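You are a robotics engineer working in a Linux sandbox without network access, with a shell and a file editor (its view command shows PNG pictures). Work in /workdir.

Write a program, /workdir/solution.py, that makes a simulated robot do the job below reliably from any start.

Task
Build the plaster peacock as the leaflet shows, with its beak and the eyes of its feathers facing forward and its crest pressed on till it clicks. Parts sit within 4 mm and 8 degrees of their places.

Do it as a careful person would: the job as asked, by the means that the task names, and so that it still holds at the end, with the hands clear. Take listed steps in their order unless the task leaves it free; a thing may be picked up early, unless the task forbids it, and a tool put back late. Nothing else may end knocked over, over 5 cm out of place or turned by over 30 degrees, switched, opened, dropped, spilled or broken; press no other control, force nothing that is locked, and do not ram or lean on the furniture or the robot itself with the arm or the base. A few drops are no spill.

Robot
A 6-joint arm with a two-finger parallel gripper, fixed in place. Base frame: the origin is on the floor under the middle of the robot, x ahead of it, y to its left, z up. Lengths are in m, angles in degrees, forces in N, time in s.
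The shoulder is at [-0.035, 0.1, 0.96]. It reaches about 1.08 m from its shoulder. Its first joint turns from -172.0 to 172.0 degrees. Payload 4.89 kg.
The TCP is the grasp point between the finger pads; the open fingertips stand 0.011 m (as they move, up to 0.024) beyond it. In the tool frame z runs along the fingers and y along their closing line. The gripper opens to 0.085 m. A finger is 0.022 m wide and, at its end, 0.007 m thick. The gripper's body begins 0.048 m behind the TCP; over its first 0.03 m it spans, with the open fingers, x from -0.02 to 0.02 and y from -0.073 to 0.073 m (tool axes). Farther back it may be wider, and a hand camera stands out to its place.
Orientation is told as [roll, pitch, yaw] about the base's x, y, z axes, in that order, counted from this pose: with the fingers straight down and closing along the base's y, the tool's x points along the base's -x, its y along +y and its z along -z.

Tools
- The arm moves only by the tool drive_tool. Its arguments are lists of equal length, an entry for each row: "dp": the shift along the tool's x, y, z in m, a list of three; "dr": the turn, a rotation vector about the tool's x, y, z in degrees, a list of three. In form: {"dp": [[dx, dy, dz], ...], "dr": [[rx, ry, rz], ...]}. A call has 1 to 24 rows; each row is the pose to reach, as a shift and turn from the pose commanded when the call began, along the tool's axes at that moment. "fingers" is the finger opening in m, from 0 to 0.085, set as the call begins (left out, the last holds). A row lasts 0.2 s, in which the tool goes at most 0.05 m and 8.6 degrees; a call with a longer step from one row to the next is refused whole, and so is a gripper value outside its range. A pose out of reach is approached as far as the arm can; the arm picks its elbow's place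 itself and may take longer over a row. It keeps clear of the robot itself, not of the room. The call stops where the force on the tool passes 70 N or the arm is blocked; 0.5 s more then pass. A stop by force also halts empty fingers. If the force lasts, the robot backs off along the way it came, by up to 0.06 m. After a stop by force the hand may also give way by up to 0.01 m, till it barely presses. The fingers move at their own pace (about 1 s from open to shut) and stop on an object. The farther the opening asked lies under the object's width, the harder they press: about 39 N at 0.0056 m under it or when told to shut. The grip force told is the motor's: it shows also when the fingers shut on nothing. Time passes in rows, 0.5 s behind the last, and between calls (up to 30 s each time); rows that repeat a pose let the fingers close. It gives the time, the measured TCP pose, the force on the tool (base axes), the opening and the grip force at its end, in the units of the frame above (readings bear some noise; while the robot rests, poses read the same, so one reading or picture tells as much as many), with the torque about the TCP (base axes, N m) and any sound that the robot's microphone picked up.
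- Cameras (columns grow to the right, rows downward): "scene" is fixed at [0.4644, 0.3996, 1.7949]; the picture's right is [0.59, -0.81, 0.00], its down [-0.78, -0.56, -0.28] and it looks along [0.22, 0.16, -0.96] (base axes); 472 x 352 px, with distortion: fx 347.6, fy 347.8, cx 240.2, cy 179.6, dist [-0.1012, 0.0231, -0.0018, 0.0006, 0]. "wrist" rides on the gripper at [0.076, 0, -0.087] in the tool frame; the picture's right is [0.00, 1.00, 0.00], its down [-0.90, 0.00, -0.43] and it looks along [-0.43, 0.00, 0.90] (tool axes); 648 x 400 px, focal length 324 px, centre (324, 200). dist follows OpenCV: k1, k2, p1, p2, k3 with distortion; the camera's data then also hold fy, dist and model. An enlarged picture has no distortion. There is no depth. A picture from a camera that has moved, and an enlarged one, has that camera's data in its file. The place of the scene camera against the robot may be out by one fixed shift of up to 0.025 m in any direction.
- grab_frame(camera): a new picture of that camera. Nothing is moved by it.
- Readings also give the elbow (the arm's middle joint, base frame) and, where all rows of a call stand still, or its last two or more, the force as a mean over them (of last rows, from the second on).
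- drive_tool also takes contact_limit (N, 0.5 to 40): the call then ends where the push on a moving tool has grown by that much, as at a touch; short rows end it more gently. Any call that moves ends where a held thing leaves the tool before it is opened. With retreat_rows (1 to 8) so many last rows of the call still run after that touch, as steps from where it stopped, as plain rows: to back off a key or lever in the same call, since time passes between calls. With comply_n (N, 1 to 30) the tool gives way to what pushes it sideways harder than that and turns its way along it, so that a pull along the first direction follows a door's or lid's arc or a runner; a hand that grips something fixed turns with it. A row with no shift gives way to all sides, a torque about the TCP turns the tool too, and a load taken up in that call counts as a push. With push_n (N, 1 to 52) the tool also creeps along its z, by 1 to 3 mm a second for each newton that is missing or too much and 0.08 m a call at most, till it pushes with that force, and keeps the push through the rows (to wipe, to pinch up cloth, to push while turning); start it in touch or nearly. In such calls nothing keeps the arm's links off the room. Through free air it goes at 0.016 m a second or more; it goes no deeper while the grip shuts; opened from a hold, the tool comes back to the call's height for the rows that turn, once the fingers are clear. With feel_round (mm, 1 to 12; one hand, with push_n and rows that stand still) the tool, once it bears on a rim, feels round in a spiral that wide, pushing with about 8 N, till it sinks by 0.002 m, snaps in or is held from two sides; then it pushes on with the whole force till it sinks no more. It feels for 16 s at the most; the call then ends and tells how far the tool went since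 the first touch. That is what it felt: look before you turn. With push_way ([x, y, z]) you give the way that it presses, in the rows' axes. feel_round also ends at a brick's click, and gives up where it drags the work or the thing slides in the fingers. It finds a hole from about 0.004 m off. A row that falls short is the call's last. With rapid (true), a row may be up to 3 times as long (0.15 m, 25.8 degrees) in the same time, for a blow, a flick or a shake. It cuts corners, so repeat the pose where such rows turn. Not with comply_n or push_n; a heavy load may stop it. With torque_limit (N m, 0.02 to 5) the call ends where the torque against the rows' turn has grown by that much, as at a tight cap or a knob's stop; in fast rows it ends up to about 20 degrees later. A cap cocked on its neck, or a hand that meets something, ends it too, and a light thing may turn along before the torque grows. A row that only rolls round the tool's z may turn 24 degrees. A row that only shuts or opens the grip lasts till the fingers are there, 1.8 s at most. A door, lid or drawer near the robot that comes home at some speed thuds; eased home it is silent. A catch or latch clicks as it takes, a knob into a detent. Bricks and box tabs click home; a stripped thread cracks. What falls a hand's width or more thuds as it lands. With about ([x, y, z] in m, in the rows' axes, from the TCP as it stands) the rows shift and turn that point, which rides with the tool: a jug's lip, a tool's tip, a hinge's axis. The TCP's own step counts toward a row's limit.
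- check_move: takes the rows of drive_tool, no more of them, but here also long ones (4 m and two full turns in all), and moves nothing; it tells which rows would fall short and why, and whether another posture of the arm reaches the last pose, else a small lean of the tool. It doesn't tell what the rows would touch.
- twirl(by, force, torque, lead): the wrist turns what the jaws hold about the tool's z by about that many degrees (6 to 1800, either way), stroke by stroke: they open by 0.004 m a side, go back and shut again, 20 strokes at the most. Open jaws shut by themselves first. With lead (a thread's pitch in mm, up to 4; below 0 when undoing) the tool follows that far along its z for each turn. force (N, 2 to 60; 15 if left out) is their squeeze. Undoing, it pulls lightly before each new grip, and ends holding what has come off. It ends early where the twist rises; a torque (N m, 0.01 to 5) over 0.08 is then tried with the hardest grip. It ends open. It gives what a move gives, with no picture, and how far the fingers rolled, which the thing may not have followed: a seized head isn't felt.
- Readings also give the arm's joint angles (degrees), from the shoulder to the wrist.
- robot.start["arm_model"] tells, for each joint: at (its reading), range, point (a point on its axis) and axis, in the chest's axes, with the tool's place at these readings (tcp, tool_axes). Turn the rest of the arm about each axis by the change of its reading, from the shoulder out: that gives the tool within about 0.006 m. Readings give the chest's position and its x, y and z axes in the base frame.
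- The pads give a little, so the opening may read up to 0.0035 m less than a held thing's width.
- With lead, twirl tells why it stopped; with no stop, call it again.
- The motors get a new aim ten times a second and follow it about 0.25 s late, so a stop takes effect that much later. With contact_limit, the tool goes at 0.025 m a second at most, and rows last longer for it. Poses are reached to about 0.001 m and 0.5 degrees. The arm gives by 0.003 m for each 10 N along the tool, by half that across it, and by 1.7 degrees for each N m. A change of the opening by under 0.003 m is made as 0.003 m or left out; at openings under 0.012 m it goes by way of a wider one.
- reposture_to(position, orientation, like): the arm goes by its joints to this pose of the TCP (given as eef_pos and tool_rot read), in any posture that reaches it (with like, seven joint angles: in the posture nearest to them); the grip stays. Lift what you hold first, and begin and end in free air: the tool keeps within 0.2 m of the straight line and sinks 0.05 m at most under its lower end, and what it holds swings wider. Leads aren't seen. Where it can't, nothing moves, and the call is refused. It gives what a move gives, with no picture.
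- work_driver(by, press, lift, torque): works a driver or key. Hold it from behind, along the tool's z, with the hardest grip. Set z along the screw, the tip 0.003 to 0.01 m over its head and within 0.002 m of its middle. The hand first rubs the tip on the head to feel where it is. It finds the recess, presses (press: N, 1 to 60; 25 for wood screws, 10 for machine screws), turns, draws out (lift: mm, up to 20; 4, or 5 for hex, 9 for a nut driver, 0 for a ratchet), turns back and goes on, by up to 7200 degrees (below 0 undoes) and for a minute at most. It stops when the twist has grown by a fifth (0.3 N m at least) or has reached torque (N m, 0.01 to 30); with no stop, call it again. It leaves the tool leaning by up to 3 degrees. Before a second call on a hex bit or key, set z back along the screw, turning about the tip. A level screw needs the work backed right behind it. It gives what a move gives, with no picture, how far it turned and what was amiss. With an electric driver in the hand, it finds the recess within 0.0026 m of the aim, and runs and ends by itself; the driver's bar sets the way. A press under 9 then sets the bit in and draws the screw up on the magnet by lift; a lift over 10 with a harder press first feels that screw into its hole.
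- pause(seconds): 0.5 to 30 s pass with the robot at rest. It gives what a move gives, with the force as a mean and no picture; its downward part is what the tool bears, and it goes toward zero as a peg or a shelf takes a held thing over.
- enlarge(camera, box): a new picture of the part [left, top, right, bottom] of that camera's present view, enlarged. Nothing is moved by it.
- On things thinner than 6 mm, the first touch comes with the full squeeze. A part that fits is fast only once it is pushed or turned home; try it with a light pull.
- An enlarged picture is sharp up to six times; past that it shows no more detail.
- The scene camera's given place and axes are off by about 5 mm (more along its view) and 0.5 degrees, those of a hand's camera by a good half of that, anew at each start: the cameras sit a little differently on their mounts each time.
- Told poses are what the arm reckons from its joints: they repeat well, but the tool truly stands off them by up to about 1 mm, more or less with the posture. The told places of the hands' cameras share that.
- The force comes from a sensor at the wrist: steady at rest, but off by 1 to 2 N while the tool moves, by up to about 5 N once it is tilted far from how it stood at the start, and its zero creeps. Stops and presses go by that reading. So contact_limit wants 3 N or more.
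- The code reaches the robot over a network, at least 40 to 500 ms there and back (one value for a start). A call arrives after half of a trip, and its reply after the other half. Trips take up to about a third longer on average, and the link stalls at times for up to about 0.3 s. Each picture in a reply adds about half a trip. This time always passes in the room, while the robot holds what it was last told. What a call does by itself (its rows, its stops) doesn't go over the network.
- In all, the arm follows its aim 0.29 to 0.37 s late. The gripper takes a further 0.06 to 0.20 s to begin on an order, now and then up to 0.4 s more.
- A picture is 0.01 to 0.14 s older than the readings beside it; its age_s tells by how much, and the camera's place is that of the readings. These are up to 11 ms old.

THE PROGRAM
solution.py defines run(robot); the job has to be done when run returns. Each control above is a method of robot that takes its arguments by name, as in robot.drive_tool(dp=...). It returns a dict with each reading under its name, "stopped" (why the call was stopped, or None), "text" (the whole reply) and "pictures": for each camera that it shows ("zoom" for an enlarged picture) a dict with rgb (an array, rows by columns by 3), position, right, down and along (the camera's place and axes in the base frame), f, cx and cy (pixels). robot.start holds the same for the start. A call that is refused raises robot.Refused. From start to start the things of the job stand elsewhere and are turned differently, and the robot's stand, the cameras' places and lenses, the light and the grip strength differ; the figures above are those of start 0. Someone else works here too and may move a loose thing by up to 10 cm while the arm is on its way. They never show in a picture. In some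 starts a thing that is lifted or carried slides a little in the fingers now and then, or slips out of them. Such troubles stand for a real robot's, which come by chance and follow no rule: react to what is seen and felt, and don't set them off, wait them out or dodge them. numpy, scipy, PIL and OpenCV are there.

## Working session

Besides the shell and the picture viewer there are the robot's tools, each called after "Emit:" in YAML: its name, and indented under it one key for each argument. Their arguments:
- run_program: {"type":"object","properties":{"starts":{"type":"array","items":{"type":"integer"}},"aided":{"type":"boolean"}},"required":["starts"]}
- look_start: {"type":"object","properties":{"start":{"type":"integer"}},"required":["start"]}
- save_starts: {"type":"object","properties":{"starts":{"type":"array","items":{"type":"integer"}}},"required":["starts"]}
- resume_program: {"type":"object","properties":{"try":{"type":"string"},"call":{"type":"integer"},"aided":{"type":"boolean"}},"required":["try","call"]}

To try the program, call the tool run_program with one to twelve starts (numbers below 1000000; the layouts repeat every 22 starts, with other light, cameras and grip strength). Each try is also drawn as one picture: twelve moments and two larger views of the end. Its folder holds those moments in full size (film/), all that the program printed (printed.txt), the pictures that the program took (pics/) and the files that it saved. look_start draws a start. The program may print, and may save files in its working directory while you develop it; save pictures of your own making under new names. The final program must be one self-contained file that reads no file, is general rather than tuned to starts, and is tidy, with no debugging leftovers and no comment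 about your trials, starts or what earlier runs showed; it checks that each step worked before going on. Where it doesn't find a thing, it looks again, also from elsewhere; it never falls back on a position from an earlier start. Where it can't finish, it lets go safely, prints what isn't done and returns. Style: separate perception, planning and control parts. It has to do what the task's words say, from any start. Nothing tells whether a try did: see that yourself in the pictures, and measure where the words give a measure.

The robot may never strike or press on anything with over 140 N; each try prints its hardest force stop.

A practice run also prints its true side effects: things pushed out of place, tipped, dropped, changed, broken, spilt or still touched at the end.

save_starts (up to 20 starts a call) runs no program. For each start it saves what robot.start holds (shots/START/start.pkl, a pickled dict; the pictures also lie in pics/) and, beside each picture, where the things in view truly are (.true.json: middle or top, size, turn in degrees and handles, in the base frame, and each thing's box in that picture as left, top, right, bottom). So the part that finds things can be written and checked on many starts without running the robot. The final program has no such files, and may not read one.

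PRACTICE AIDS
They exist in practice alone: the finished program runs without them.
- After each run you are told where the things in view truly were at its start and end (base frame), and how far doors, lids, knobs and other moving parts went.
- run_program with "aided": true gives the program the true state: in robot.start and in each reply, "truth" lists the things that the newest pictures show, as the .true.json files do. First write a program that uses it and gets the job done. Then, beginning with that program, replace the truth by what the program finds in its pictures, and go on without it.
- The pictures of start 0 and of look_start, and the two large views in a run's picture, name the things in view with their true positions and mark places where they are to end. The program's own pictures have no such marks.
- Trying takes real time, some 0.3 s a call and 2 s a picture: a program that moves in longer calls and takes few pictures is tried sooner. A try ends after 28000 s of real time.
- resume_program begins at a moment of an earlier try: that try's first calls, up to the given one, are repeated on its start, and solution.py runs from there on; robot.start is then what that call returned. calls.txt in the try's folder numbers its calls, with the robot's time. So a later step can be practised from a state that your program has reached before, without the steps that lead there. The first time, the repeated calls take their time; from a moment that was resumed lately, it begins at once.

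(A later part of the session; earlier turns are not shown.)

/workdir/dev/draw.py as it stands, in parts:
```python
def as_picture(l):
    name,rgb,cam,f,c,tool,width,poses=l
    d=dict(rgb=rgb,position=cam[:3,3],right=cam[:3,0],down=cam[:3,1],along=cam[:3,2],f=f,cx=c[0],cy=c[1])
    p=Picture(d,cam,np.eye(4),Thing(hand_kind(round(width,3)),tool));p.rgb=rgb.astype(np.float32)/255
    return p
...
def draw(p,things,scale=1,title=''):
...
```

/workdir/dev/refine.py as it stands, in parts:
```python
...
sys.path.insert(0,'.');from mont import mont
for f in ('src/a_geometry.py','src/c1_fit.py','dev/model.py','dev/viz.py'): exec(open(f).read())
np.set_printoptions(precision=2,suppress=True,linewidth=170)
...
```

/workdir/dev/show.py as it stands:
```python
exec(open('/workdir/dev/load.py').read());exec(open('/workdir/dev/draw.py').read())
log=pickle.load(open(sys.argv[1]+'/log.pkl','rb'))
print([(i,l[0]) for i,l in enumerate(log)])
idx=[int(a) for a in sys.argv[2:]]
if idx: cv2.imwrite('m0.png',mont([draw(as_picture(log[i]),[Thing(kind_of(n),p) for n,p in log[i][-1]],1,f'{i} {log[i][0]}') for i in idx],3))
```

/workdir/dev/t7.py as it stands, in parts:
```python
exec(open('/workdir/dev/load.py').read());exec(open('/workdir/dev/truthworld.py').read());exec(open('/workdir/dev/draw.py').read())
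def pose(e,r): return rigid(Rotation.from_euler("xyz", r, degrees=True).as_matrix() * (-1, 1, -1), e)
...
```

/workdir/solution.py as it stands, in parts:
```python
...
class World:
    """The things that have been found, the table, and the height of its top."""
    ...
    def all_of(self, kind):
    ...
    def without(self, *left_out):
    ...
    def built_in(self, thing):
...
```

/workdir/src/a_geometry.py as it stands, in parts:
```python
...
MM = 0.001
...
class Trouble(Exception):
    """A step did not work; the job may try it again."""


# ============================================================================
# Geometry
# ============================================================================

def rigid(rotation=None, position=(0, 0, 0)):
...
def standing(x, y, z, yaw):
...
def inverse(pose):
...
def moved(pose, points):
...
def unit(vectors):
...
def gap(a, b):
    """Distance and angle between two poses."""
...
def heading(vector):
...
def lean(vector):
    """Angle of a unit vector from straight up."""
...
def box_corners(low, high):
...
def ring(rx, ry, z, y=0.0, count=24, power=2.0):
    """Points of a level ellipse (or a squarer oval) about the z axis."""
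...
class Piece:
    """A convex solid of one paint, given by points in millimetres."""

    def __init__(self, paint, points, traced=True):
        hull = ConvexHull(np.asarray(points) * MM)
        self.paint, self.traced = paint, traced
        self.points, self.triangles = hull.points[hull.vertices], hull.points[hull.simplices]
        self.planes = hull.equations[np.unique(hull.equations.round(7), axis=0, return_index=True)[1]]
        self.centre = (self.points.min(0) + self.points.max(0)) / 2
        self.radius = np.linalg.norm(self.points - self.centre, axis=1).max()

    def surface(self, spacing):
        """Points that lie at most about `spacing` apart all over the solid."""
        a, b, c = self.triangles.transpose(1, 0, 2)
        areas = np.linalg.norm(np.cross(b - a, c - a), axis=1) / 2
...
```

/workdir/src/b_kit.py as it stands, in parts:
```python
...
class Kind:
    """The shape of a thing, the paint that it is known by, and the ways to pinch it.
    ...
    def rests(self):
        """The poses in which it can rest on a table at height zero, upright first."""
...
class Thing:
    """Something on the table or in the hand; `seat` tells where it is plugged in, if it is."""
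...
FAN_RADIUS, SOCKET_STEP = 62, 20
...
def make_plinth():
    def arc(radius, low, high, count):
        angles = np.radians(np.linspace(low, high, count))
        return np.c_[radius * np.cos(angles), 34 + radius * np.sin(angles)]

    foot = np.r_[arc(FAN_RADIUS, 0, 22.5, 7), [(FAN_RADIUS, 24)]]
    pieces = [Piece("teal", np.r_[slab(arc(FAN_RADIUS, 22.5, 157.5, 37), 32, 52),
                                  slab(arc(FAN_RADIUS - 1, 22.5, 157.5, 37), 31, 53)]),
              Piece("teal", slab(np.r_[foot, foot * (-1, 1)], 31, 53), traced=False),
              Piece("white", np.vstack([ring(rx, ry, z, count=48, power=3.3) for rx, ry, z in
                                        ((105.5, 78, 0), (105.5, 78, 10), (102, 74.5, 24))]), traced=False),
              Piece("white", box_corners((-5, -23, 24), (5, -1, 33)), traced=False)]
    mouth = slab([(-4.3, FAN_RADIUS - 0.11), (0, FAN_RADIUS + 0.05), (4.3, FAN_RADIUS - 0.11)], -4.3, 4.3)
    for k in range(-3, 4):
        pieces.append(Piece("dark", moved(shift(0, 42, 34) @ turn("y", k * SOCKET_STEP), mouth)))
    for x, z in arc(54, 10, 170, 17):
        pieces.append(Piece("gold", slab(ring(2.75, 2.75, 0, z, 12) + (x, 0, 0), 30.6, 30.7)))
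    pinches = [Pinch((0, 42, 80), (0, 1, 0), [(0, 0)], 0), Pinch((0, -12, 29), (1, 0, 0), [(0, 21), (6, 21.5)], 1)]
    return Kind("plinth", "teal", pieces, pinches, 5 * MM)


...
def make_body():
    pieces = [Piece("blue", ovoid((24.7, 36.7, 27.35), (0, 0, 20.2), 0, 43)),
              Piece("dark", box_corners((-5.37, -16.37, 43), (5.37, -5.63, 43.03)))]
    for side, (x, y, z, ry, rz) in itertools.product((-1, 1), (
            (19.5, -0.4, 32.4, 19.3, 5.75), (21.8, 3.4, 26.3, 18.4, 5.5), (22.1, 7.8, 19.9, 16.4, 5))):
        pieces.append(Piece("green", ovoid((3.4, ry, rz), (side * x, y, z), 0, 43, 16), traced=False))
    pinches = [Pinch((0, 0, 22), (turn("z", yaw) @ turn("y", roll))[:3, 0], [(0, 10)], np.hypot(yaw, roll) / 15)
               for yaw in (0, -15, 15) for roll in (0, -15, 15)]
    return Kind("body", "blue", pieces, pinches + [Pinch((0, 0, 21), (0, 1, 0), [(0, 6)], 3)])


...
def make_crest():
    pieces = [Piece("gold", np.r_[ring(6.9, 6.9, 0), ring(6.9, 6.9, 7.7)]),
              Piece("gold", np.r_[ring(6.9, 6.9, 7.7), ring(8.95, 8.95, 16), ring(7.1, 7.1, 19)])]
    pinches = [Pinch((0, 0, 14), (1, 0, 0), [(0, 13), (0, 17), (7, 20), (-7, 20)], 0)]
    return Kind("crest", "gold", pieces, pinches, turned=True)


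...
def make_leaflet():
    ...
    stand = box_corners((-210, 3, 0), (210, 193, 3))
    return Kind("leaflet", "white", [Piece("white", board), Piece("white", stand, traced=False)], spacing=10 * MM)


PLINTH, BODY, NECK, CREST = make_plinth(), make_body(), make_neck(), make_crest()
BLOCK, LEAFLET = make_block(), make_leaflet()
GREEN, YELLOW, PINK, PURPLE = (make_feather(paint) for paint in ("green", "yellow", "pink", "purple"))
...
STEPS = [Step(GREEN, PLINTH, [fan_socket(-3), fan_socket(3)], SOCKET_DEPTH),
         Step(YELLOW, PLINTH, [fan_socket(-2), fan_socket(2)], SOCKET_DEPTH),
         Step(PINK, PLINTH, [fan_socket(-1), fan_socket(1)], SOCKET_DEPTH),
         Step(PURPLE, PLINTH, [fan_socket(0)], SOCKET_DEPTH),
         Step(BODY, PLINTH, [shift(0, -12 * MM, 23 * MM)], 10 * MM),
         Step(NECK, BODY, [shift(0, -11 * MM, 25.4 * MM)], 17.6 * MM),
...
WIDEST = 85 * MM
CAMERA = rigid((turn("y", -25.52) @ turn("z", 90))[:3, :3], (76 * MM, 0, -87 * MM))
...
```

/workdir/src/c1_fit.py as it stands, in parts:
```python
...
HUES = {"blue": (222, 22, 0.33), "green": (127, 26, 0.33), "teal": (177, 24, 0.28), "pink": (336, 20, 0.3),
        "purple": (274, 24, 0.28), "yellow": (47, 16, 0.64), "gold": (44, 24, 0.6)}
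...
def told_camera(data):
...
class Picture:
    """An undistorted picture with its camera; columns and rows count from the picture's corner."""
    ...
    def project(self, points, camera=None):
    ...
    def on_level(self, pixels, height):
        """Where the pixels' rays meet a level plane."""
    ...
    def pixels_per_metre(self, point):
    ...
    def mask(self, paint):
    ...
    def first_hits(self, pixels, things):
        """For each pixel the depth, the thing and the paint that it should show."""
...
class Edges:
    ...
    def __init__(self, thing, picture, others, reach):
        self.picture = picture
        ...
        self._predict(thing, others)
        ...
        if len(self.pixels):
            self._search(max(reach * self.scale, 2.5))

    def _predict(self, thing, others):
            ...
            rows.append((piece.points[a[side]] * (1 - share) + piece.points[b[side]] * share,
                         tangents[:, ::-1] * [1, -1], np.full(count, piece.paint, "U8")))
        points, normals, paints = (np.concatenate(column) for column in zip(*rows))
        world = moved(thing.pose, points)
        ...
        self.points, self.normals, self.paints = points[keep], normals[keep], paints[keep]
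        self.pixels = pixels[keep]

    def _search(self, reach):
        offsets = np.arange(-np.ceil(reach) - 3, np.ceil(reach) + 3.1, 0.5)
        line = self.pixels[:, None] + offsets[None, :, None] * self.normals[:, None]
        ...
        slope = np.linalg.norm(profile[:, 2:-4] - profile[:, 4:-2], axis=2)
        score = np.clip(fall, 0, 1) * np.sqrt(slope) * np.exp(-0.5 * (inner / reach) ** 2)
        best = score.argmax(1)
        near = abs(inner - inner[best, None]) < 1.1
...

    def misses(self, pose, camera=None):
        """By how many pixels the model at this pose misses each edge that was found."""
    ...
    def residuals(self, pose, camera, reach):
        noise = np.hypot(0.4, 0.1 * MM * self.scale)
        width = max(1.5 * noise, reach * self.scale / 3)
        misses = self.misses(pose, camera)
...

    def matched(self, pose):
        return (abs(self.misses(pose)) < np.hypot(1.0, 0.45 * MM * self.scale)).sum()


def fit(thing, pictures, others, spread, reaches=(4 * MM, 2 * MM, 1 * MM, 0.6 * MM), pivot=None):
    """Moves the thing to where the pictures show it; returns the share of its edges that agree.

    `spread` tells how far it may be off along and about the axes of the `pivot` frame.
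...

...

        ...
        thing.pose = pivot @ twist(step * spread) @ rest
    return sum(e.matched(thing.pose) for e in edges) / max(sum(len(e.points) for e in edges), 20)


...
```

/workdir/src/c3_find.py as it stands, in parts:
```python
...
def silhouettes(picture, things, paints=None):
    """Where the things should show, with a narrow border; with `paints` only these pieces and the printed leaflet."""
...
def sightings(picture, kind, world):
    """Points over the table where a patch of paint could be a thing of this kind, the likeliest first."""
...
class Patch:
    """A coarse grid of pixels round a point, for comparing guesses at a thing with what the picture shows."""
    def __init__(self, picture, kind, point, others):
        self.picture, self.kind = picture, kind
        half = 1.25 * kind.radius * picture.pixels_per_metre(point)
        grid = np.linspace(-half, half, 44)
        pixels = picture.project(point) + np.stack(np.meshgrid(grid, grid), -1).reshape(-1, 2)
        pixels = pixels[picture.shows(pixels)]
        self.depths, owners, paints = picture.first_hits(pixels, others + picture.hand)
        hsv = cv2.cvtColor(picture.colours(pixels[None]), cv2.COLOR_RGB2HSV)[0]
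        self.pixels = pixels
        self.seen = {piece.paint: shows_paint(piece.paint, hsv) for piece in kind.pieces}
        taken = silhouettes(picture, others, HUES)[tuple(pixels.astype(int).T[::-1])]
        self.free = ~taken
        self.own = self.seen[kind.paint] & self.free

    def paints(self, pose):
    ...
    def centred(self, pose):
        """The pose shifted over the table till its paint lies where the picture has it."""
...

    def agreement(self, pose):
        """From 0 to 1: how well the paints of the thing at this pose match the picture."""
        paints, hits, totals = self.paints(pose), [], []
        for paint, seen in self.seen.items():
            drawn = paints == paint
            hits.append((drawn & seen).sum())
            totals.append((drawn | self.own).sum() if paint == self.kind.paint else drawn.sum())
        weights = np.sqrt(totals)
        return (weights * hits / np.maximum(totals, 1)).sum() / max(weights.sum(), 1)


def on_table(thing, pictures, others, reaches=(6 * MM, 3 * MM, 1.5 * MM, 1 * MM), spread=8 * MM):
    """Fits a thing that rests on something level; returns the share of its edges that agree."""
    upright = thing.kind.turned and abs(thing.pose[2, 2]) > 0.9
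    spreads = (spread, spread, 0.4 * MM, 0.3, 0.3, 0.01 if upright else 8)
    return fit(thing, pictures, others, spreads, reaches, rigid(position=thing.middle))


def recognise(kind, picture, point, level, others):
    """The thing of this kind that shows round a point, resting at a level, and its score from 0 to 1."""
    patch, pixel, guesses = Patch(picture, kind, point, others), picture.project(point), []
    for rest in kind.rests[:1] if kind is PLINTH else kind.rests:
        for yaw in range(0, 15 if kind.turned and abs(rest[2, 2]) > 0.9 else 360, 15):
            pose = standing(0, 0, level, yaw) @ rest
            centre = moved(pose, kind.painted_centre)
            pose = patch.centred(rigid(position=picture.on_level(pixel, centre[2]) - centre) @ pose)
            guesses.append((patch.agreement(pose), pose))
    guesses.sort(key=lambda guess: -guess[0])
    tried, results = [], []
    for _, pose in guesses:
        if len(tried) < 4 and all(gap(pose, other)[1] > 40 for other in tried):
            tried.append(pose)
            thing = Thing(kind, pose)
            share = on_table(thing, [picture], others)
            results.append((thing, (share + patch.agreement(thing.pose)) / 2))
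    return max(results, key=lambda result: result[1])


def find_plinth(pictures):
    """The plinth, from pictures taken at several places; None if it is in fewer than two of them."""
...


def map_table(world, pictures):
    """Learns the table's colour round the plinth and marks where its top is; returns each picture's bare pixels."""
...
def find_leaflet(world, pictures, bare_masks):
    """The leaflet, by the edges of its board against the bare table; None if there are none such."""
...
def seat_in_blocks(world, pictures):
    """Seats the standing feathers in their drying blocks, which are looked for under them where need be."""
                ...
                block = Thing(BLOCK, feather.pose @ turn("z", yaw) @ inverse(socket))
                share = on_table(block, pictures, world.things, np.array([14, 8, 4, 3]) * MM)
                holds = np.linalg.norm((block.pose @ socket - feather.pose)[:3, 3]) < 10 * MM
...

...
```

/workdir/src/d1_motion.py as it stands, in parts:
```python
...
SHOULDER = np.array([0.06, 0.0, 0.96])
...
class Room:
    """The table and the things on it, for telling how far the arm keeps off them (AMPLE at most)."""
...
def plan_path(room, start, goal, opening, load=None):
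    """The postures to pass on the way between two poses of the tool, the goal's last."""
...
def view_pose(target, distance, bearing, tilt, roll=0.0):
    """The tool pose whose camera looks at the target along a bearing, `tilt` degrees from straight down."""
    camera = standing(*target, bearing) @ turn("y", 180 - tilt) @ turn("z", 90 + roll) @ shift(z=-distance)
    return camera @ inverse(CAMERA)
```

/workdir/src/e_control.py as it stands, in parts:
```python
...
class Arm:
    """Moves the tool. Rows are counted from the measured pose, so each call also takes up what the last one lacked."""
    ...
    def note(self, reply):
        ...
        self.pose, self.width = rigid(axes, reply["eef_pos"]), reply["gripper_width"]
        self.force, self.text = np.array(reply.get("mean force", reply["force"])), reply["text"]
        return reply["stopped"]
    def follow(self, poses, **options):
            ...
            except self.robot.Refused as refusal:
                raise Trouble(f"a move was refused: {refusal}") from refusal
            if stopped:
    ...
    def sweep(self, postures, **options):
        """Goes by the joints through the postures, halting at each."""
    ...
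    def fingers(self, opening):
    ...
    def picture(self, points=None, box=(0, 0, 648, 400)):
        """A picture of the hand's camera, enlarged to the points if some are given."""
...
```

View /workdir/m0.png

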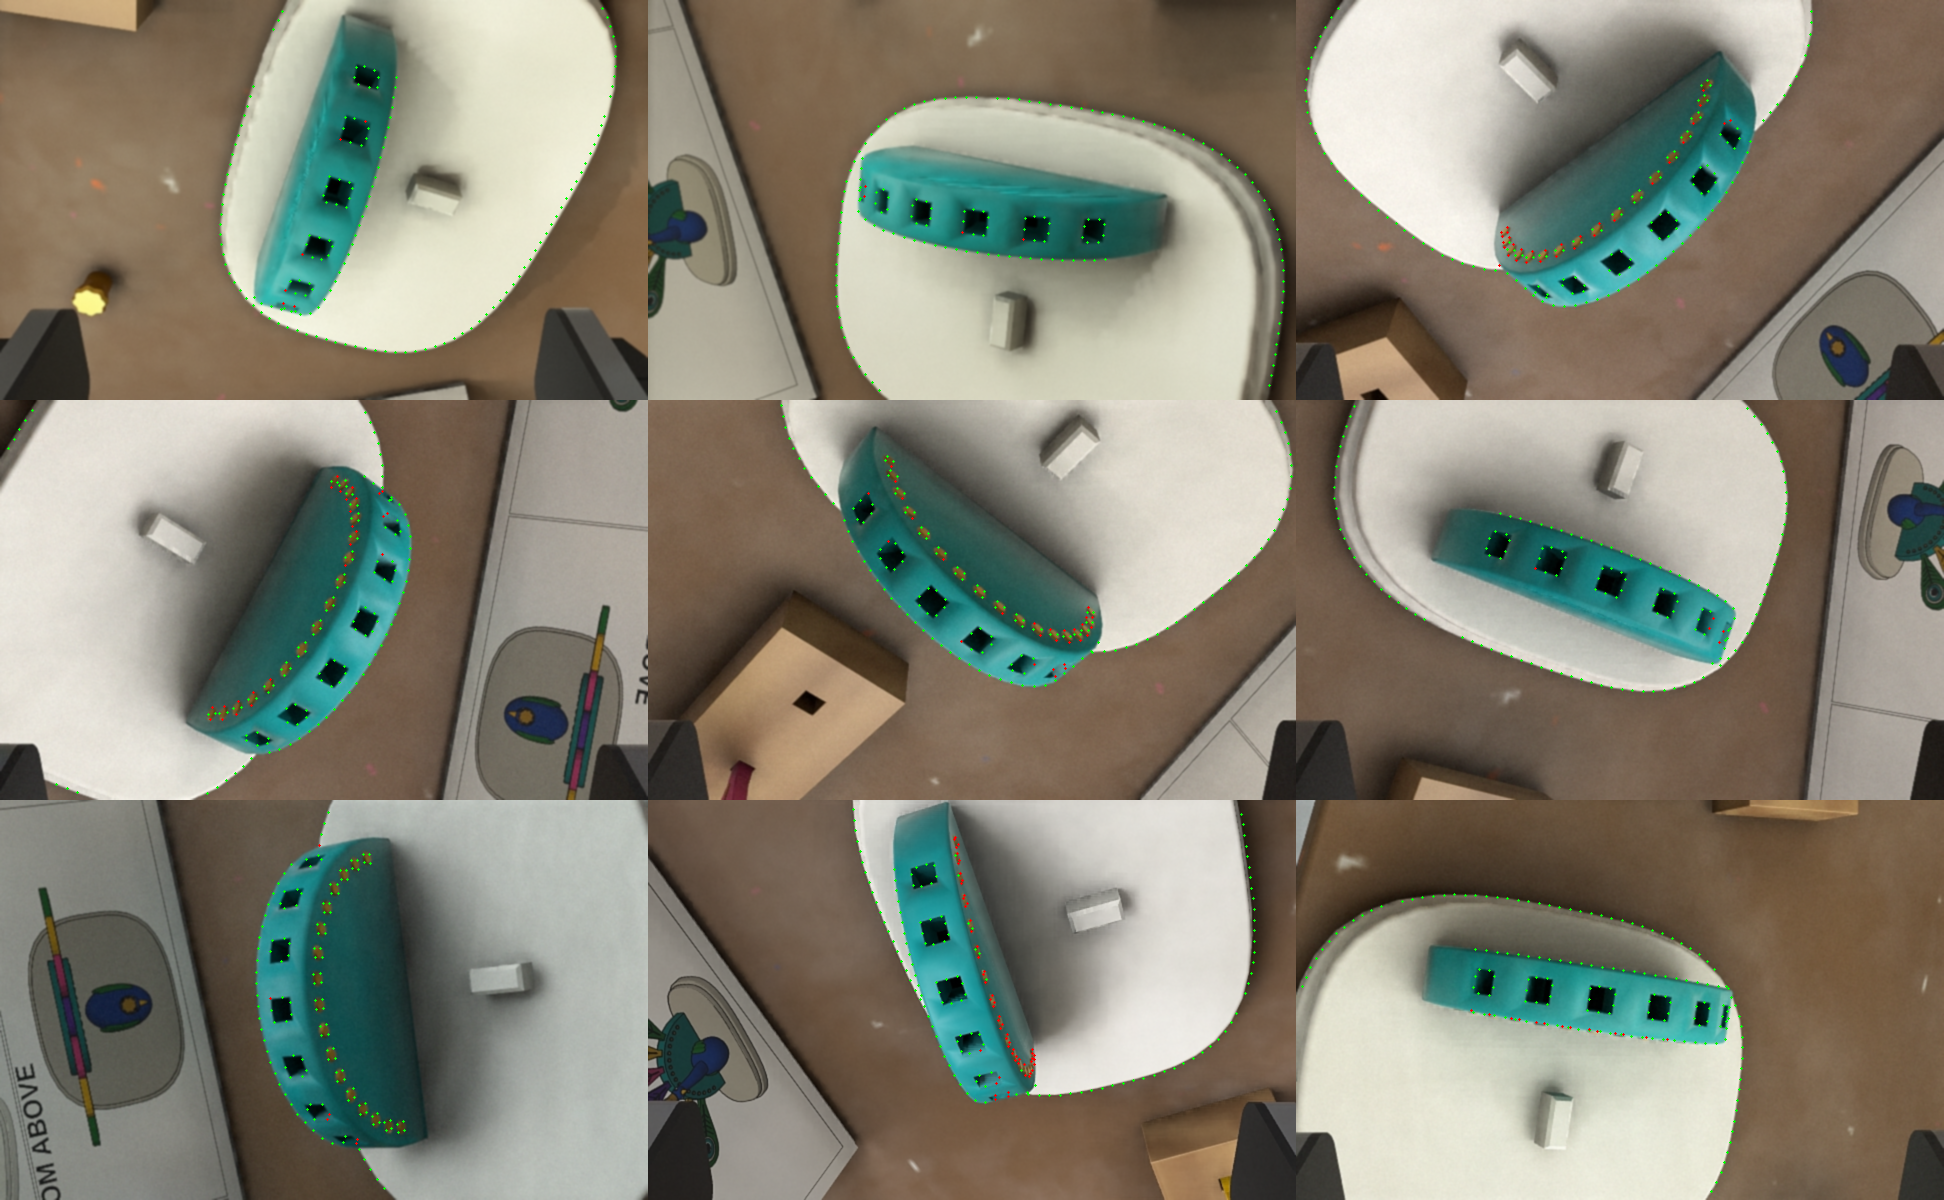

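```bash
cd /workdir; python - <<'E'
def sub(f,*pairs):
    s=open(f).read()
    for a,b in pairs:
        assert a in s,(f,a)
        s=s.replace(a,b)
    open(f,'w').write(s)
open('dev/sub.py','w').write('''def sub(f,*pairs):
    s=open(f).read()
    for a,b in pairs:
        assert a in s,(f,a)
        s=s.replace(a,b)
    open(f,'w').write(s)
''')
sub('src/a_geometry.py',('''    """A convex solid of one paint, given by points in millimetres."""

    def __init__(self, paint, points, traced=True):''','''    """A convex solid of one paint, given by points in millimetres.

    `traced` says that its outline is looked for in pictures, and `slack` how rough that outline is.
    """

    def __init__(self, paint, points, traced=True, slack=0.0):'''),("self.paint, self.traced = paint, traced","self.paint, self.traced, self.slack = paint, traced, slack"))
sub('src/b_kit.py',('''count=48, power=3.3) for rx, ry, z in
                                        ((105.5, 78, 0), (105.5, 78, 10), (102, 74.5, 24))]), traced=False),''','''count=48, power=3) for rx, ry, z in
                                        ((105, 78, 0), (105.2, 78.2, 13), (100.2, 73, 23))]), slack=1.7 * MM),'''),
("[(FAN_RADIUS, 24)]]","[(FAN_RADIUS, 23)]]"),("box_corners((-5, -23, 24), (5, -1, 33))","box_corners((-5, -23, 23), (5, -1, 33))"),
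('''    return Kind("leaflet", "white", [Piece("white", board), Piece("white", stand, traced=False)], spacing=10 * MM)''','''    pieces = [Piece("white", board, slack=2 * MM), Piece("white", stand, traced=False)]
    return Kind("leaflet", "white", pieces, spacing=10 * MM)'''))
sub('src/c1_fit.py',('''np.full(count, piece.paint, "U8")))
        points, normals, paints =''','''np.full(count, piece.paint, "U8"), np.full(count, piece.slack)))
        points, normals, paints, slacks ='''),
("        self.pixels = pixels[keep]\n","        self.pixels, self.slacks = pixels[keep], slacks[keep] * self.scale\n"),
('''        noise = np.hypot(0.4, 0.1 * MM * self.scale)
        width = max(1.5 * noise, reach * self.scale / 3)''','''        noise = np.hypot(0.4, 0.1 * MM * self.scale) + 3 * self.slacks[self.seen]
        width = np.maximum(1.5 * noise, reach * self.scale / 3)'''),
("        return (abs(self.misses(pose)) < np.hypot(1.0, 0.45 * MM * self.scale)).sum()","        return (abs(self.misses(pose)) < np.hypot(1.0, 0.45 * MM * self.scale) + self.slacks[self.seen]).sum()"),
('''            self._search(max(reach * self.scale, 2.5))''','''            self._search(np.maximum(reach * self.scale + self.slacks, 2.5))'''),
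('''    def _search(self, reach):
        offsets = np.arange(-np.ceil(reach) - 3, np.ceil(reach) + 3.1, 0.5)''','''    def _search(self, reaches):
        offsets = np.arange(-np.ceil(reaches.max()) - 3, np.ceil(reaches.max()) + 3.1, 0.5)'''),
('''        score = np.clip(fall, 0, 1) * np.sqrt(slope) * np.exp(-0.5 * (inner / reach) ** 2)
''','''        fall[abs(inner) > reaches[:, None] + 2] = 0
        score = np.clip(fall, 0, 1) * np.sqrt(slope) * np.exp(-0.5 * (inner / reaches[:, None]) ** 2)
'''))
sub('src/c3_find.py',('''        taken = silhouettes(picture, others, HUES)[tuple(pixels.astype(int).T[::-1])]
        self.free = ~taken
        self.own = self.seen[kind.paint] & self.free
''','''        cells, free = tuple(pixels.astype(int).T[::-1]), ~silhouettes(picture, others, HUES)
        labels = cv2.connectedComponents((picture.mask(kind.paint) & free).astype(np.uint8))[1][cells]
        votes = np.bincount(labels, (labels > 0) / (np.sum((pixels - middle) ** 2, axis=1) / half ** 2 + 0.03), 2)
        self.free, self.own = free[cells], labels == max(votes.argmax(), 1)
'''),('''        half = 1.25 * kind.radius * picture.pixels_per_metre(point)
''','''        middle, half = picture.project(point), 1.25 * kind.radius * picture.pixels_per_metre(point)
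'''),("pixels = picture.project(point) + np.stack","pixels = middle + np.stack"),
('''        self.depths, owners, paints = picture.first_hits(pixels, others + picture.hand)
''','''        self.pixels, self.depths = pixels, picture.first_hits(pixels, others + picture.hand)[0]
'''),("        self.pixels = pixels\n",""),
("            hits.append((drawn & seen).sum())\n","            hits.append(((drawn & seen).sum() + (drawn & (seen | ~self.seen[self.kind.paint])).sum()) / 2\n                        if paint != self.kind.paint else (drawn & seen).sum())\n"))
E
python dev/t7.py | awk '!/REJ/ || $0 ~ / 0\.[5-9][0-9] /'
```

```text
0 plinth 6mm 1deg level 0.738 0.4s -> 0mm 0deg leaflet 6mm 1deg 1.5s
     pink feather 0.84 2mm 0deg up 1.0 0.2s 
     purple feather 0.81 2mm 2deg up 1.0 0.2s 
     yellow feather 0.85 2mm 0deg up 1.0 0.2s 
     body 0.81 1mm 1deg up 1.0 0.9s 
     neck 0.73 4mm 23deg up 1.0 0.3s 
     crest 0.76 3mm 162deg up 1.0 0.1s 
     pink feather 0.79 2mm 0deg up 1.0 0.2s 
     yellow feather 0.80 1mm 1deg up 1.0 0.2s 
     green feather 0.64 1mm 2deg up 1.0 0.2s REJ
   blocks ['2mm 1deg', '2mm 1deg'] 5 12 1.0s
2 plinth 10mm 0deg level 0.740 0.4s -> 2mm 0deg leaflet 5mm 0deg 1.6s
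     pink feather 0.87 2mm 1deg up 1.0 0.2s 
     purple feather 0.83 1mm 0deg up 1.0 0.2s 
     yellow feather 0.84 2mm 0deg up 1.0 0.2s 
     neck 0.84 2mm 2deg up 1.0 0.3s 
     crest 0.86 2mm 47deg up 1.0 0.1s 
     pink feather 0.70 2mm 0deg up 1.0 0.2s 
     yellow feather 0.71 2mm 0deg up 1.0 0.2s 
     green feather 0.52 7mm 9deg up 1.0 0.2s REJ
     body 0.90 2mm 0deg up 1.0 0.7s 
   blocks ['1mm 0deg', '2mm 1deg'] 5 12 1.0s
5 plinth 3mm 1deg level 0.740 0.4s -> 1mm 0deg leaflet 4mm 1deg 1.6s
     pink feather 0.92 2mm 4deg up 1.0 0.2s 
     purple feather 0.91 1mm 0deg up 1.0 0.2s 
     yellow feather 0.88 1mm 6deg up 1.0 0.2s 
     neck 0.78 1mm 1deg up 1.0 0.3s 
     crest 0.87 2mm 180deg up -1.0 0.1s 
     yellow feather 0.87 2mm 1deg up 1.0 0.2s 
     green feather 0.57 3mm 180deg up 1.0 0.2s REJ
     green feather 0.53 2mm 180deg up 1.0 0.2s REJ
     body 0.87 2mm 0deg up 1.0 0.8s 
     pink feather 0.90 1mm 2deg up 1.0 0.2s 
     green feather 0.53 135mm 177deg up -0.0 0.2s REJ
   blocks ['2mm 0deg', '2mm 0deg'] 5 12 0.9s
7 plinth 4mm 0deg level 0.738 0.4s -> 1mm 0deg leaflet 3mm 0deg 1.4s
     pink feather 0.92 1mm 2deg up 1.0 0.2s 
     purple feather 0.88 1mm 2deg up 1.0 0.2s 
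     yellow feather 0.82 1mm 0deg up 1.0 0.2s 
     body 0.86 3mm 180deg up -1.0 0.8s 
     neck 0.87 5mm 52deg up 1.0 0.3s 
     crest 0.78 2mm 144deg up 1.0 0.1s 
     yellow feather 0.78 1mm 1deg up 1.0 0.2s 
     green feather 0.52 2mm 179deg up 1.0 0.2s REJ
     pink feather 0.88 2mm 1deg up 1.0 0.2s 
     green feather 0.51 149mm 169deg up -0.0 0.2s REJ
   blocks ['2mm 1deg', '3mm 0deg'] 5 12 1.0s
8 plinth 7mm 1deg level 0.735 0.4s -> 1mm 1deg leaflet 6mm 0deg 2.1s
     pink feather 0.92 2mm 0deg up 1.0 0.2s 
     purple feather 0.90 3mm 1deg up 1.0 0.2s 
     yellow feather 0.89 3mm 2deg up 1.0 0.2s 
     body 0.88 3mm 180deg up -1.0 0.9s 
     crest 0.70 4mm 180deg up -1.0 0.1s REJ
     pink feather 0.85 4mm 0deg up 1.0 0.2s 
     yellow feather 0.86 2mm 1deg up 1.0 0.2s 
     green feather 0.56 3mm 180deg up 1.0 0.2s REJ
     green feather 0.53 3mm 180deg up 1.0 0.2s REJ
     neck 0.77 7mm 103deg up -0.0 0.3s 
     crest 0.82 5mm 104deg up 1.0 0.1s 
     green feather 0.86 2mm 1deg up 1.0 0.2s 
     green feather 0.58 3mm 178deg up 1.0 0.2s REJ
   blocks ['3mm 1deg', '2mm 0deg'] 6 13 1.1s
11 plinth 1mm 0deg level 0.740 0.4s -> 1mm 0deg leaflet 2mm 0deg 1.9s
     pink feather 0.92 1mm 2deg up 1.0 0.2s 
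     purple feather 0.88 1mm 0deg up 1.0 0.2s 
     yellow feather 0.87 1mm 1deg up 1.0 0.2s 
     body 0.90 2mm 1deg up 1.0 0.6s 
     neck 0.78 1mm 3deg up 1.0 0.3s 
     crest 0.88 2mm 129deg up 1.0 0.1s 
     yellow feather 0.89 3mm 0deg up 1.0 0.2s 
     green feather 0.81 3mm 2deg up 1.0 0.2s 
     green feather 0.83 2mm 3deg up 1.0 0.2s 
     pink feather 0.93 2mm 1deg up 1.0 0.2s 
   blocks ['3mm 1deg', '4mm 1deg'] 7 14 1.1s
13 plinth 5mm 0deg level 0.742 0.4s -> 1mm 0deg leaflet 2mm 0deg 1.6s
     pink feather 0.91 2mm 1deg up 1.0 0.2s 
     purple feather 0.88 1mm 1deg up 1.0 0.2s 
     yellow feather 0.84 1mm 1deg up 1.0 0.2s 
     neck 0.80 2mm 1deg up 1.0 0.3s 
     pink feather 0.71 2mm 0deg up 1.0 0.2s 
     yellow feather 0.72 1mm 0deg up 1.0 0.2s 
     green feather 0.55 3mm 5deg up 1.0 0.2s REJ
     green feather 0.51 2mm 177deg up 1.0 0.2s REJ
     body 0.91 2mm 1deg up 1.0 0.9s 
     green feather 0.50 3mm 179deg up 1.0 0.2s REJ
   blocks ['3mm 1deg', '4mm 0deg'] 5 11 1.0s
14 plinth 8mm 0deg level 0.746 0.4s -> 1mm 1deg leaflet 6mm 0deg 2.1s
     pink feather 0.87 1mm 1deg up 1.0 0.2s 
     purple feather 0.84 1mm 2deg up 1.0 0.2s 
     yellow feather 0.85 1mm 0deg up 1.0 0.2s 
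     body 0.89 3mm 1deg up 1.0 0.8s 
     neck 0.86 1mm 3deg up 1.0 0.3s 
     crest 0.81 2mm 90deg up 0.1 0.1s 
     pink feather 0.87 2mm 1deg up 1.0 0.2s 
     yellow feather 0.87 2mm 2deg up 1.0 0.2s 
     green feather 0.51 1mm 180deg up 1.0 0.2s REJ
     green feather 0.51 2mm 180deg up 1.0 0.2s REJ
   blocks ['3mm 0deg', '3mm 0deg'] 5 12 0.8s
16 plinth 8mm 0deg level 0.737 0.4s -> 1mm 0deg leaflet 3mm 1deg 1.8s
     pink feather 0.89 1mm 0deg up 1.0 0.2s 
     purple feather 0.84 1mm 1deg up 1.0 0.2s 
     yellow feather 0.83 0mm 0deg up 1.0 0.2s 
     neck 0.74 6mm 68deg up 1.0 0.3s 
     crest 0.78 3mm 75deg up 1.0 0.1s 
     pink feather 0.88 2mm 2deg up 1.0 0.2s 
     yellow feather 0.86 1mm 2deg up 1.0 0.2s 
     green feather 0.57 2mm 180deg up 1.0 0.2s REJ
     body 0.89 2mm 1deg up 1.0 1.0s 
   blocks ['1mm 1deg', '3mm 0deg'] 5 12 1.0s
17 plinth 6mm 0deg level 0.739 0.4s -> 1mm 0deg leaflet 10mm 0deg 2.2s
     pink feather 0.75 4mm 1deg up 1.0 0.2s 
     yellow feather 0.75 3mm 1deg up 1.0 0.2s 
     neck 0.74 4mm 4deg up 1.0 0.3s 
     crest 0.82 2mm 168deg up 1.0 0.1s 
     yellow feather 0.72 4mm 0deg up 1.0 0.2s 
     body 0.89 2mm 1deg up 1.0 1.0s 
     pink feather 0.82 5mm 2deg up 1.0 0.2s 
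   blocks ['2mm 1deg', '2mm 1deg'] 4 11 1.0s
19 plinth 3mm 1deg level 0.739 0.4s -> 2mm 0deg leaflet 3mm 0deg 1.7s
     pink feather 0.91 2mm 1deg up 1.0 0.2s 
     purple feather 0.85 1mm 1deg up 1.0 0.2s 
     yellow feather 0.87 1mm 0deg up 1.0 0.2s 
     body 0.91 3mm 1deg up 1.0 0.9s 
     crest 0.78 2mm 41deg up 1.0 0.1s 
     yellow feather 0.78 2mm 0deg up 1.0 0.2s 
     green feather 0.50 5mm 5deg up 1.0 0.3s REJ
     neck 0.84 3mm 0deg up 1.0 0.4s 
     pink feather 0.86 1mm 1deg up 1.0 0.2s 
   blocks ['1mm 1deg', '3mm 0deg'] 5 12 1.3s
21 plinth 5mm 1deg level 0.739 0.5s -> 1mm 0deg leaflet 4mm 1deg 1.9s
     pink feather 0.91 1mm 0deg up 1.0 0.2s 
     purple feather 0.89 1mm 1deg up 1.0 0.2s 
     yellow feather 0.88 2mm 1deg up 1.0 0.2s 
     neck 0.86 1mm 0deg up 1.0 0.3s 
     crest 0.77 2mm 180deg up -1.0 0.1s 
     pink feather 0.88 2mm 1deg up 1.0 0.2s 
     yellow feather 0.88 2mm 2deg up 1.0 0.2s 
     green feather 0.87 2mm 1deg up 1.0 0.2s 
     green feather 0.82 2mm 1deg up 1.0 0.2s 
     body 0.89 3mm 2deg up 1.0 0.9s 
   blocks ['1mm 1deg', '3mm 0deg'] 7 14 1.0s
```

```bash
cd /workdir; python - <<'E'
exec(open('dev/sub.py').read())
sub('src/b_kit.py',('''              Piece("dark", box_corners((-5.37, -16.37, 43), (5.37, -5.63, 43.03)))]''','''              Piece("dark", box_corners((-5.37, -16.37, 43), (5.37, -5.63, 43.03))),
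              Piece("dark", box_corners((-5.4, -11.4, -0.03), (5.4, 11.4, 0)))]'''),
('''ring(7.1, 7.1, 19)])]''','''ring(7.1, 7.1, 19)]),
              Piece("dark", np.r_[ring(3.2, 3.2, -0.03, count=12), ring(3.2, 3.2, 0, count=12)])]'''))
sub('src/c1_fit.py',('''    """Moves the thing to where the pictures show it; returns the share of its edges that agree.
''','''    """Moves the thing to where the pictures show it; tells how many of its edges agree with them.
'''),("    return sum(e.matched(thing.pose) for e in edges) / max(sum(len(e.points) for e in edges), 20)","    return Match(sum(e.matched(thing.pose) for e in edges), sum(len(e.points) for e in edges))"),
('''def fit(thing,''','''class Match(namedtuple("Match", "found expected")):
    """How many edge points were found where the model expects them."""

    @property
    def share(self):
        return self.found / max(self.expected, 20)

    @property
    def evidence(self):
        return 2 * self.found - self.expected


def fit(thing,'''))
s=open('src/c3_find.py').read()
a=s.index("    def agreement(self, pose):");b=s.index("def find_plinth")
s=s[:a]+'''    def agreement(self, pose):
        """The share of the pixels in which the thing at this pose shows as the picture has it."""
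        paints = self.paints(pose)
        plain = (paints != "") & (paints != self.kind.paint) & ~self.seen[self.kind.paint]
        exact = np.any([(paints == paint) & seen for paint, seen in self.seen.items()], axis=0)
        return (exact.sum() + 0.6 * (plain & ~exact).sum()) / max(((paints != "") | self.own).sum(), 1)


def on_table(thing, pictures, others, reaches=(6 * MM, 3 * MM, 1.5 * MM, 1 * MM), spread=8 * MM):
    """Fits a thing that rests on something level."""
    upright = thing.kind.turned and abs(thing.pose[2, 2]) > 0.9
    spreads = (spread, spread, 0.4 * MM, 0.3, 0.3, 0.01 if upright else 8)
    return fit(thing, pictures, others, spreads, reaches, rigid(position=thing.middle))


def recognise(kind, picture, point, level, others):
    """The thing of this kind that shows round a point, resting at a level, and its score from 0 to 1."""
    patch, pixel, guesses = Patch(picture, kind, point, others), picture.project(point), []
    for rest in kind.rests[:1] if kind is PLINTH else kind.rests:
        for yaw in range(0, 15 if kind.turned and abs(rest[2, 2]) > 0.9 else 360, 15):
            pose = standing(0, 0, level, yaw) @ rest
            centre = moved(pose, kind.painted_centre)
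            pose = patch.centred(rigid(position=picture.on_level(pixel, centre[2]) - centre) @ pose)
            guesses.append((patch.agreement(pose), pose))
    starts = []
    for _, pose in sorted(guesses, key=lambda guess: -guess[0]):
        if len(starts) < 6 and all(gap(pose, other)[1] > 40 for other in starts):
            starts.append(pose)
    things = [Thing(kind, pose) for pose in starts]
    matches = [on_table(thing, [picture], others) for thing in things]
    most = max(20, *(match.expected for match in matches))
    results = [(patch.agreement(thing.pose), match, thing) for thing, match in zip(things, matches)]
    agreement, match, thing = max(results, key=lambda result: result[0] + result[1].evidence / most / 3)
    return thing, (agreement + match.share) / 2


'''+s[b:]
s=s.replace('''share = on_table(block, pictures, world.things, np.array([14, 8, 4, 3]) * MM)''','''share = on_table(block, pictures, world.things, np.array([14, 8, 4, 3]) * MM).share''')
open('src/c3_find.py','w').write(s)
sub('src/d1_motion.py',('''    return camera @ inverse(CAMERA)
''','''    return camera @ inverse(CAMERA)


def around_shoulder(reach, azimuth, height):
    return moved(standing(*SHOULDER[:2], height, azimuth), (reach, 0, 0))


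def overviews(azimuth, level):
    """Three high views that cover the table within reach, round a direction from the shoulder."""
    for side in (-1, 0, 1):
        target = around_shoulder(0.9, azimuth + 17 * side, level)
        sight = target - around_shoulder(0.42, azimuth + 30 * side, level + 0.53)
        yield view_pose(target, np.linalg.norm(sight), heading(sight), lean(-unit(sight)))


def close_views(azimuth, level):
    """Steeper views, from other sides, into what the overviews leave hidden."""
    for reach, side, swing in ((0.85, 0, 0), (0.85, 22, -45), (0.85, -22, 45), (0.85, -22, -25), (0.85, 22, 25),
                               (0.62, 35, 0), (0.62, 0, 0), (0.62, -35, 0), (0.8, 0, 70), (0.8, 0, -70)):
        yield view_pose(around_shoulder(reach, azimuth + side, level), 0.42, azimuth + side + swing, 24)


def calibration_views(target):
    """Views of a point from several sides and distances, two of them rolled."""
    azimuth = heading(target - SHOULDER)
    for distance, swing, tilt, roll in ((0.25, 0, 30, 0), (0.3, -60, 35, 0), (0.4, 0, 35, -80), (0.3, 60, 35, 0),
                                        (0.3, 0, 30, 80)):
        yield view_pose(target, distance, azimuth + swing, tilt, roll)
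'''))
sub('src/e_control.py',('''self.force, self.text = np.array(reply.get("mean force", reply["force"])), reply["text"]''','''self.squeeze, self.text = reply["finger_force"], reply["text"]
        self.force = np.array(reply.get("mean force", reply["force"]))'''))
E
cat > src/f_rig.py <<'E'


class Rig:
    """The arm among the things, and the thing that it holds."""

    def __init__(self, robot):
        self.arm, self.world = Arm(robot), World()
        self.held = self.grip = None

    def track(self):
        if self.held:
            self.held.pose = self.arm.pose @ inverse(self.grip.tool)

    def go(self, tool, opening=None):
        """Travels to a pose on a free path; empty fingers may take a new opening on the way."""
        load = self.held and (self.held.kind, inverse(self.grip.tool))
        room = Room(self.world.without(self.held), self.world.level)
        postures = plan_path(room, self.arm.pose, tool, max(opening or 0, self.arm.width), load)
        if opening and abs(opening - self.arm.width) > 3 * MM:
            self.arm.fingers(opening)
        self.arm.sweep(postures)

    def look(self, points=None):
        self.track()
        return self.arm.picture(points)

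    def views(self, poses):
        """Goes to each of the poses that it can get to."""
        for pose in poses:
            try:
                self.go(pose, None if self.held else WIDEST)
            except NoWay:
                continue
            yield pose
E
cat > src/g_scout.py <<'E'


# ============================================================================
# The job: looking for things
# ============================================================================

WANTED = {kind: len(step.places) for kind in (PINK, PURPLE, YELLOW, GREEN, BODY, NECK, CREST)
          for step in STEPS if step.kind is kind}
SURE = 0.72


class Scout:
    """Takes the hand's camera round and keeps the world up to date."""

    def __init__(self, rig):
        self.rig, self.world, self.azimuth = rig, rig.world, 0.0

    def first_look(self, scene):
        """Finds the plinth, the table and the leaflet, beginning in the direction that the scene camera watches."""
        world = self.world
        world.level = SHOULDER[2] - 0.22
        watched = heading(Picture(scene, told_camera(scene)).on_level(np.array(scene["rgb"].shape[1::-1]) / 2, world.level)
                          - SHOULDER)
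        for offset in (0, 45, -45, 90, -90):
            pictures = self.overview(watched + offset)
            plinth = find_plinth(pictures)
            if plinth:
                break
        else:
            raise Trouble("the plinth is not to be seen")
        world.things, world.level = [plinth], plinth.pose[2, 3]
        self.azimuth = heading(plinth.middle - SHOULDER)
        leaflet = find_leaflet(world, pictures, map_table(world, pictures))
        if not leaflet:
            pictures += self.overview(self.azimuth + 8)
            leaflet = find_leaflet(world, pictures, map_table(world, pictures))
        world.things += [leaflet] if leaflet else []
        self.calibrate(plinth)

    def overview(self, azimuth):
        return [self.rig.look() for _ in self.rig.views(overviews(azimuth, self.world.level))]

    def calibrate(self, plinth):
        fan = moved(plinth.pose, PLINTH.painted_centre)
        window = fan + box_corners([-0.05] * 3, [0.05] * 3)
        pictures = [self.rig.look(window) for _ in self.rig.views(calibration_views(fan))]
        self.rig.arm.correction = calibrate(plinth, pictures, self.world.things)
        self.world.level = plinth.pose[2, 3]

    def missing(self):
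        return [kind for kind, count in WANTED.items() if len(self.world.all_of(kind)) < count]

    def survey(self):
        """Finds all loose parts anew, and the drying blocks under the feathers."""
        world, rig, pictures = self.world, self.rig, []
        poses = [*overviews(self.azimuth, world.level)][::-1] + [*close_views(self.azimuth, world.level)]
        for _ in rig.views(poses):
            pictures.append(rig.look())
            if len(pictures) == 1:
                world.things = [thing for thing in world.things if thing.kind not in WANTED or thing is rig.held
                                or world.built_in(thing)]
            self.pick_out(pictures[-1])
            if len(pictures) >= 3 and not self.missing():
                break
        seat_in_blocks(world, pictures)
        map_table(world, pictures)

    def pick_out(self, picture):
        """Looks closely at each patch of paint that could be a missing part."""
        for kind in self.missing():
            for point in sightings(picture, kind, self.world)[:4]:
                if kind in self.missing():
                    closer = self.rig.look(point + box_corners([-kind.radius] * 3, [kind.radius] * 3))
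                    thing, score = recognise(kind, closer, point, self.world.level, self.world.things)
                    if score > SURE:
                        self.world.things.append(thing)
E
python - <<'E'
exec(open('/workdir/dev/sub.py').read())
sub('/workdir/src/a_geometry.py',('''    """A step did not work; the job may try it again."""
''','''    """A step did not work; the job may try it again."""


class NoWay(Trouble):
    """The planner found no way to a pose; nothing has moved."""
'''))
sub('/workdir/src/d1_motion.py',('raise Trouble(','raise NoWay('))
E
cat > dev/debug.py <<'E'


import pickle as _pk,time as _tm
np.set_printoptions(precision=2,suppress=True,linewidth=200)
SC=np.array([1e3]*3+[1]*3);LOG=[];RIGS=[];T0=_tm.time()
_init=Rig.__init__
def _i(s,robot): _init(s,robot);RIGS.append(s)
Rig.__init__=_i
_look=Rig.look
def _l(s,points=None):
    import sys
    p=_look(s,points);name=sys._getframe(1).f_code.co_name
    LOG.append((name,cv2.imencode('.png',(p.rgb*255+.5).astype(np.uint8))[1],p.camera,p.f,p.centre,s.arm.pose,s.arm.width,[(str(t),t.pose) for t in s.world.things],p.told));p.index=len(LOG)-1
    return p
Rig.look=_l
_rec=recognise
REC=[]
def recognise(kind,picture,point,level,others):
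    t,sc=_rec(kind,picture,point,level,others);REC.append((picture.index,str(t),point,level,[(str(o),o.pose) for o in others]))
    print(f'  #{picture.index} recognise {t} {sc:.2f} at {t.middle*1e3} yaw {heading(t.pose[:,0]):.0f} up {t.pose[2,2]:.2f}');return t,sc
def dump():
    w=RIGS[0].world
    _pk.dump(LOG,open('log.pkl','wb'));_pk.dump((REC,[(str(t),t.pose) for t in w.things],w.level,np.packbits(w.table.usable),np.packbits(w.table.outline),RIGS[0].arm.correction),open('world.pkl','wb'))
E
cat > dev/exp5.py <<'E'
exec_debug=1
def run(robot):
    rig=Rig(robot);sc=Scout(rig)
    try:
        sc.first_look(robot.start['pictures']['scene']);sc.survey()
        print('missing',[k.paint for k in sc.missing()],'blocks',len(rig.world.all_of(BLOCK)),'seated',sum(bool(t.seat) for t in rig.world.things),'leaflet',len(rig.world.all_of(LEAFLET)),'pics',len(LOG),'%.0fs'%(_tm.time()-T0))
    finally: dump()
E
cat > dev/mk.py <<'E'
import sys,glob
src=''.join(open(f).read() for f in sorted(glob.glob('/workdir/src/*.py'))+sys.argv[1:])
open('/workdir/solution.py','w').write(src)
E
python - <<'E'
exec(open('/workdir/dev/sub.py').read())
sub('/workdir/dev/draw.py',("    name,rgb,cam,f,c,tool,width,poses=l\n","    name,rgb,cam,f,c,tool,width,poses=l[:8]\n    if rgb.ndim<3: rgb=cv2.imdecode(rgb,1)\n"))
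sub('/workdir/dev/show.py',("log[i][-1]","log[i][7]"))
E
python dev/mk.py dev/debug.py dev/exp5.py; python dev/t7.py 5 7 8 | awk '!/REJ/ || $0 ~ / 0\.[5-9][0-9] /'; python - <<'E'
exec(open('/workdir/dev/load.py').read())
import json
for s in range(22):
    st=pickle.load(open(f'/workdir/shots/{s}/start.pkl','rb'));sc=st['pictures']['scene']
    T=json.load(open(glob.glob(f'/workdir/shots/{s}/pics/*scene*.true.json')[0]));T=T if isinstance(T,list) else T.get('things',T)
    pl=[o for o in T if 'plinth' in o['name']]
    print(s,round(heading(Picture(sc,told_camera(sc)).on_level(np.array([236,176]),.74)-SHOULDER)),pl and round(heading(np.array(pl[0]['centre'])-SHOULDER)),end='; ')
E
```

```text
5 plinth 3mm 1deg level 0.740 0.5s -> 1mm 0deg leaflet 4mm 1deg 1.8s
     pink feather 0.91 2mm 4deg up 1.0 0.2s 
     purple feather 0.89 1mm 0deg up 1.0 0.2s 
     yellow feather 0.86 1mm 3deg up 1.0 0.3s 
     neck 0.79 1mm 3deg up 1.0 0.4s 
     crest 0.76 2mm 33deg up 1.0 0.2s 
     yellow feather 0.89 2mm 1deg up 1.0 0.2s 
     green feather 0.75 2mm 1deg up 1.0 0.3s 
     green feather 0.73 2mm 2deg up 1.0 0.3s 
     body 0.91 2mm 0deg up 1.0 0.8s 
     pink feather 0.91 1mm 2deg up 1.0 0.3s 
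   blocks ['2mm 0deg', '2mm 0deg'] 7 14 1.0s
7 plinth 4mm 0deg level 0.738 0.5s -> 1mm 0deg leaflet 3mm 0deg 1.6s
     pink feather 0.92 1mm 2deg up 1.0 0.2s 
     purple feather 0.85 1mm 2deg up 1.0 0.2s 
     yellow feather 0.81 1mm 0deg up 1.0 0.2s 
     body 0.87 1mm 1deg up 1.0 1.0s 
     neck 0.89 5mm 49deg up 1.0 0.3s 
     crest 0.78 2mm 144deg up 1.0 0.2s 
     yellow feather 0.76 1mm 2deg up 1.0 0.3s 
     green feather 0.52 2mm 179deg up 1.0 0.3s REJ
     pink feather 0.86 2mm 1deg up 1.0 0.3s 
   blocks ['2mm 1deg', '2mm 0deg'] 5 12 1.0s
8 plinth 7mm 1deg level 0.735 0.5s -> 1mm 1deg leaflet 6mm 0deg 2.3s
     pink feather 0.91 2mm 1deg up 1.0 0.3s 
     purple feather 0.88 3mm 0deg up 1.0 0.3s 
     yellow feather 0.89 3mm 2deg up 1.0 0.3s 
     body 0.92 1mm 0deg up 1.0 1.0s 
     crest 0.67 3mm 104deg up 1.0 0.2s REJ
     pink feather 0.84 4mm 0deg up 1.0 0.3s 
     yellow feather 0.85 2mm 1deg up 1.0 0.2s 
     green feather 0.74 3mm 0deg up 1.0 0.3s 
     green feather 0.53 4mm 9deg up 1.0 0.3s REJ
     neck 0.81 4mm 84deg up -0.0 0.3s 
     crest 0.82 5mm 104deg up 1.0 0.2s 
     green feather 0.82 2mm 1deg up 1.0 0.3s 
   blocks ['3mm 1deg', '2mm 0deg'] 7 14 1.1s
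0 42 52; 1 51 53; 2 45 55; 3 50 56; 4 53 56; 5 42 54; 6 50 52; 7 55 48; 8 44 48; 9 51 55; 10 44 52; 11 59 50; 12 50 55; 13 44 53; 14 48 58; 15 52 52; 16 40 52; 17 45 48; 18 56 54; 19 40 42; 20 53 54; 21 51 58; 
```

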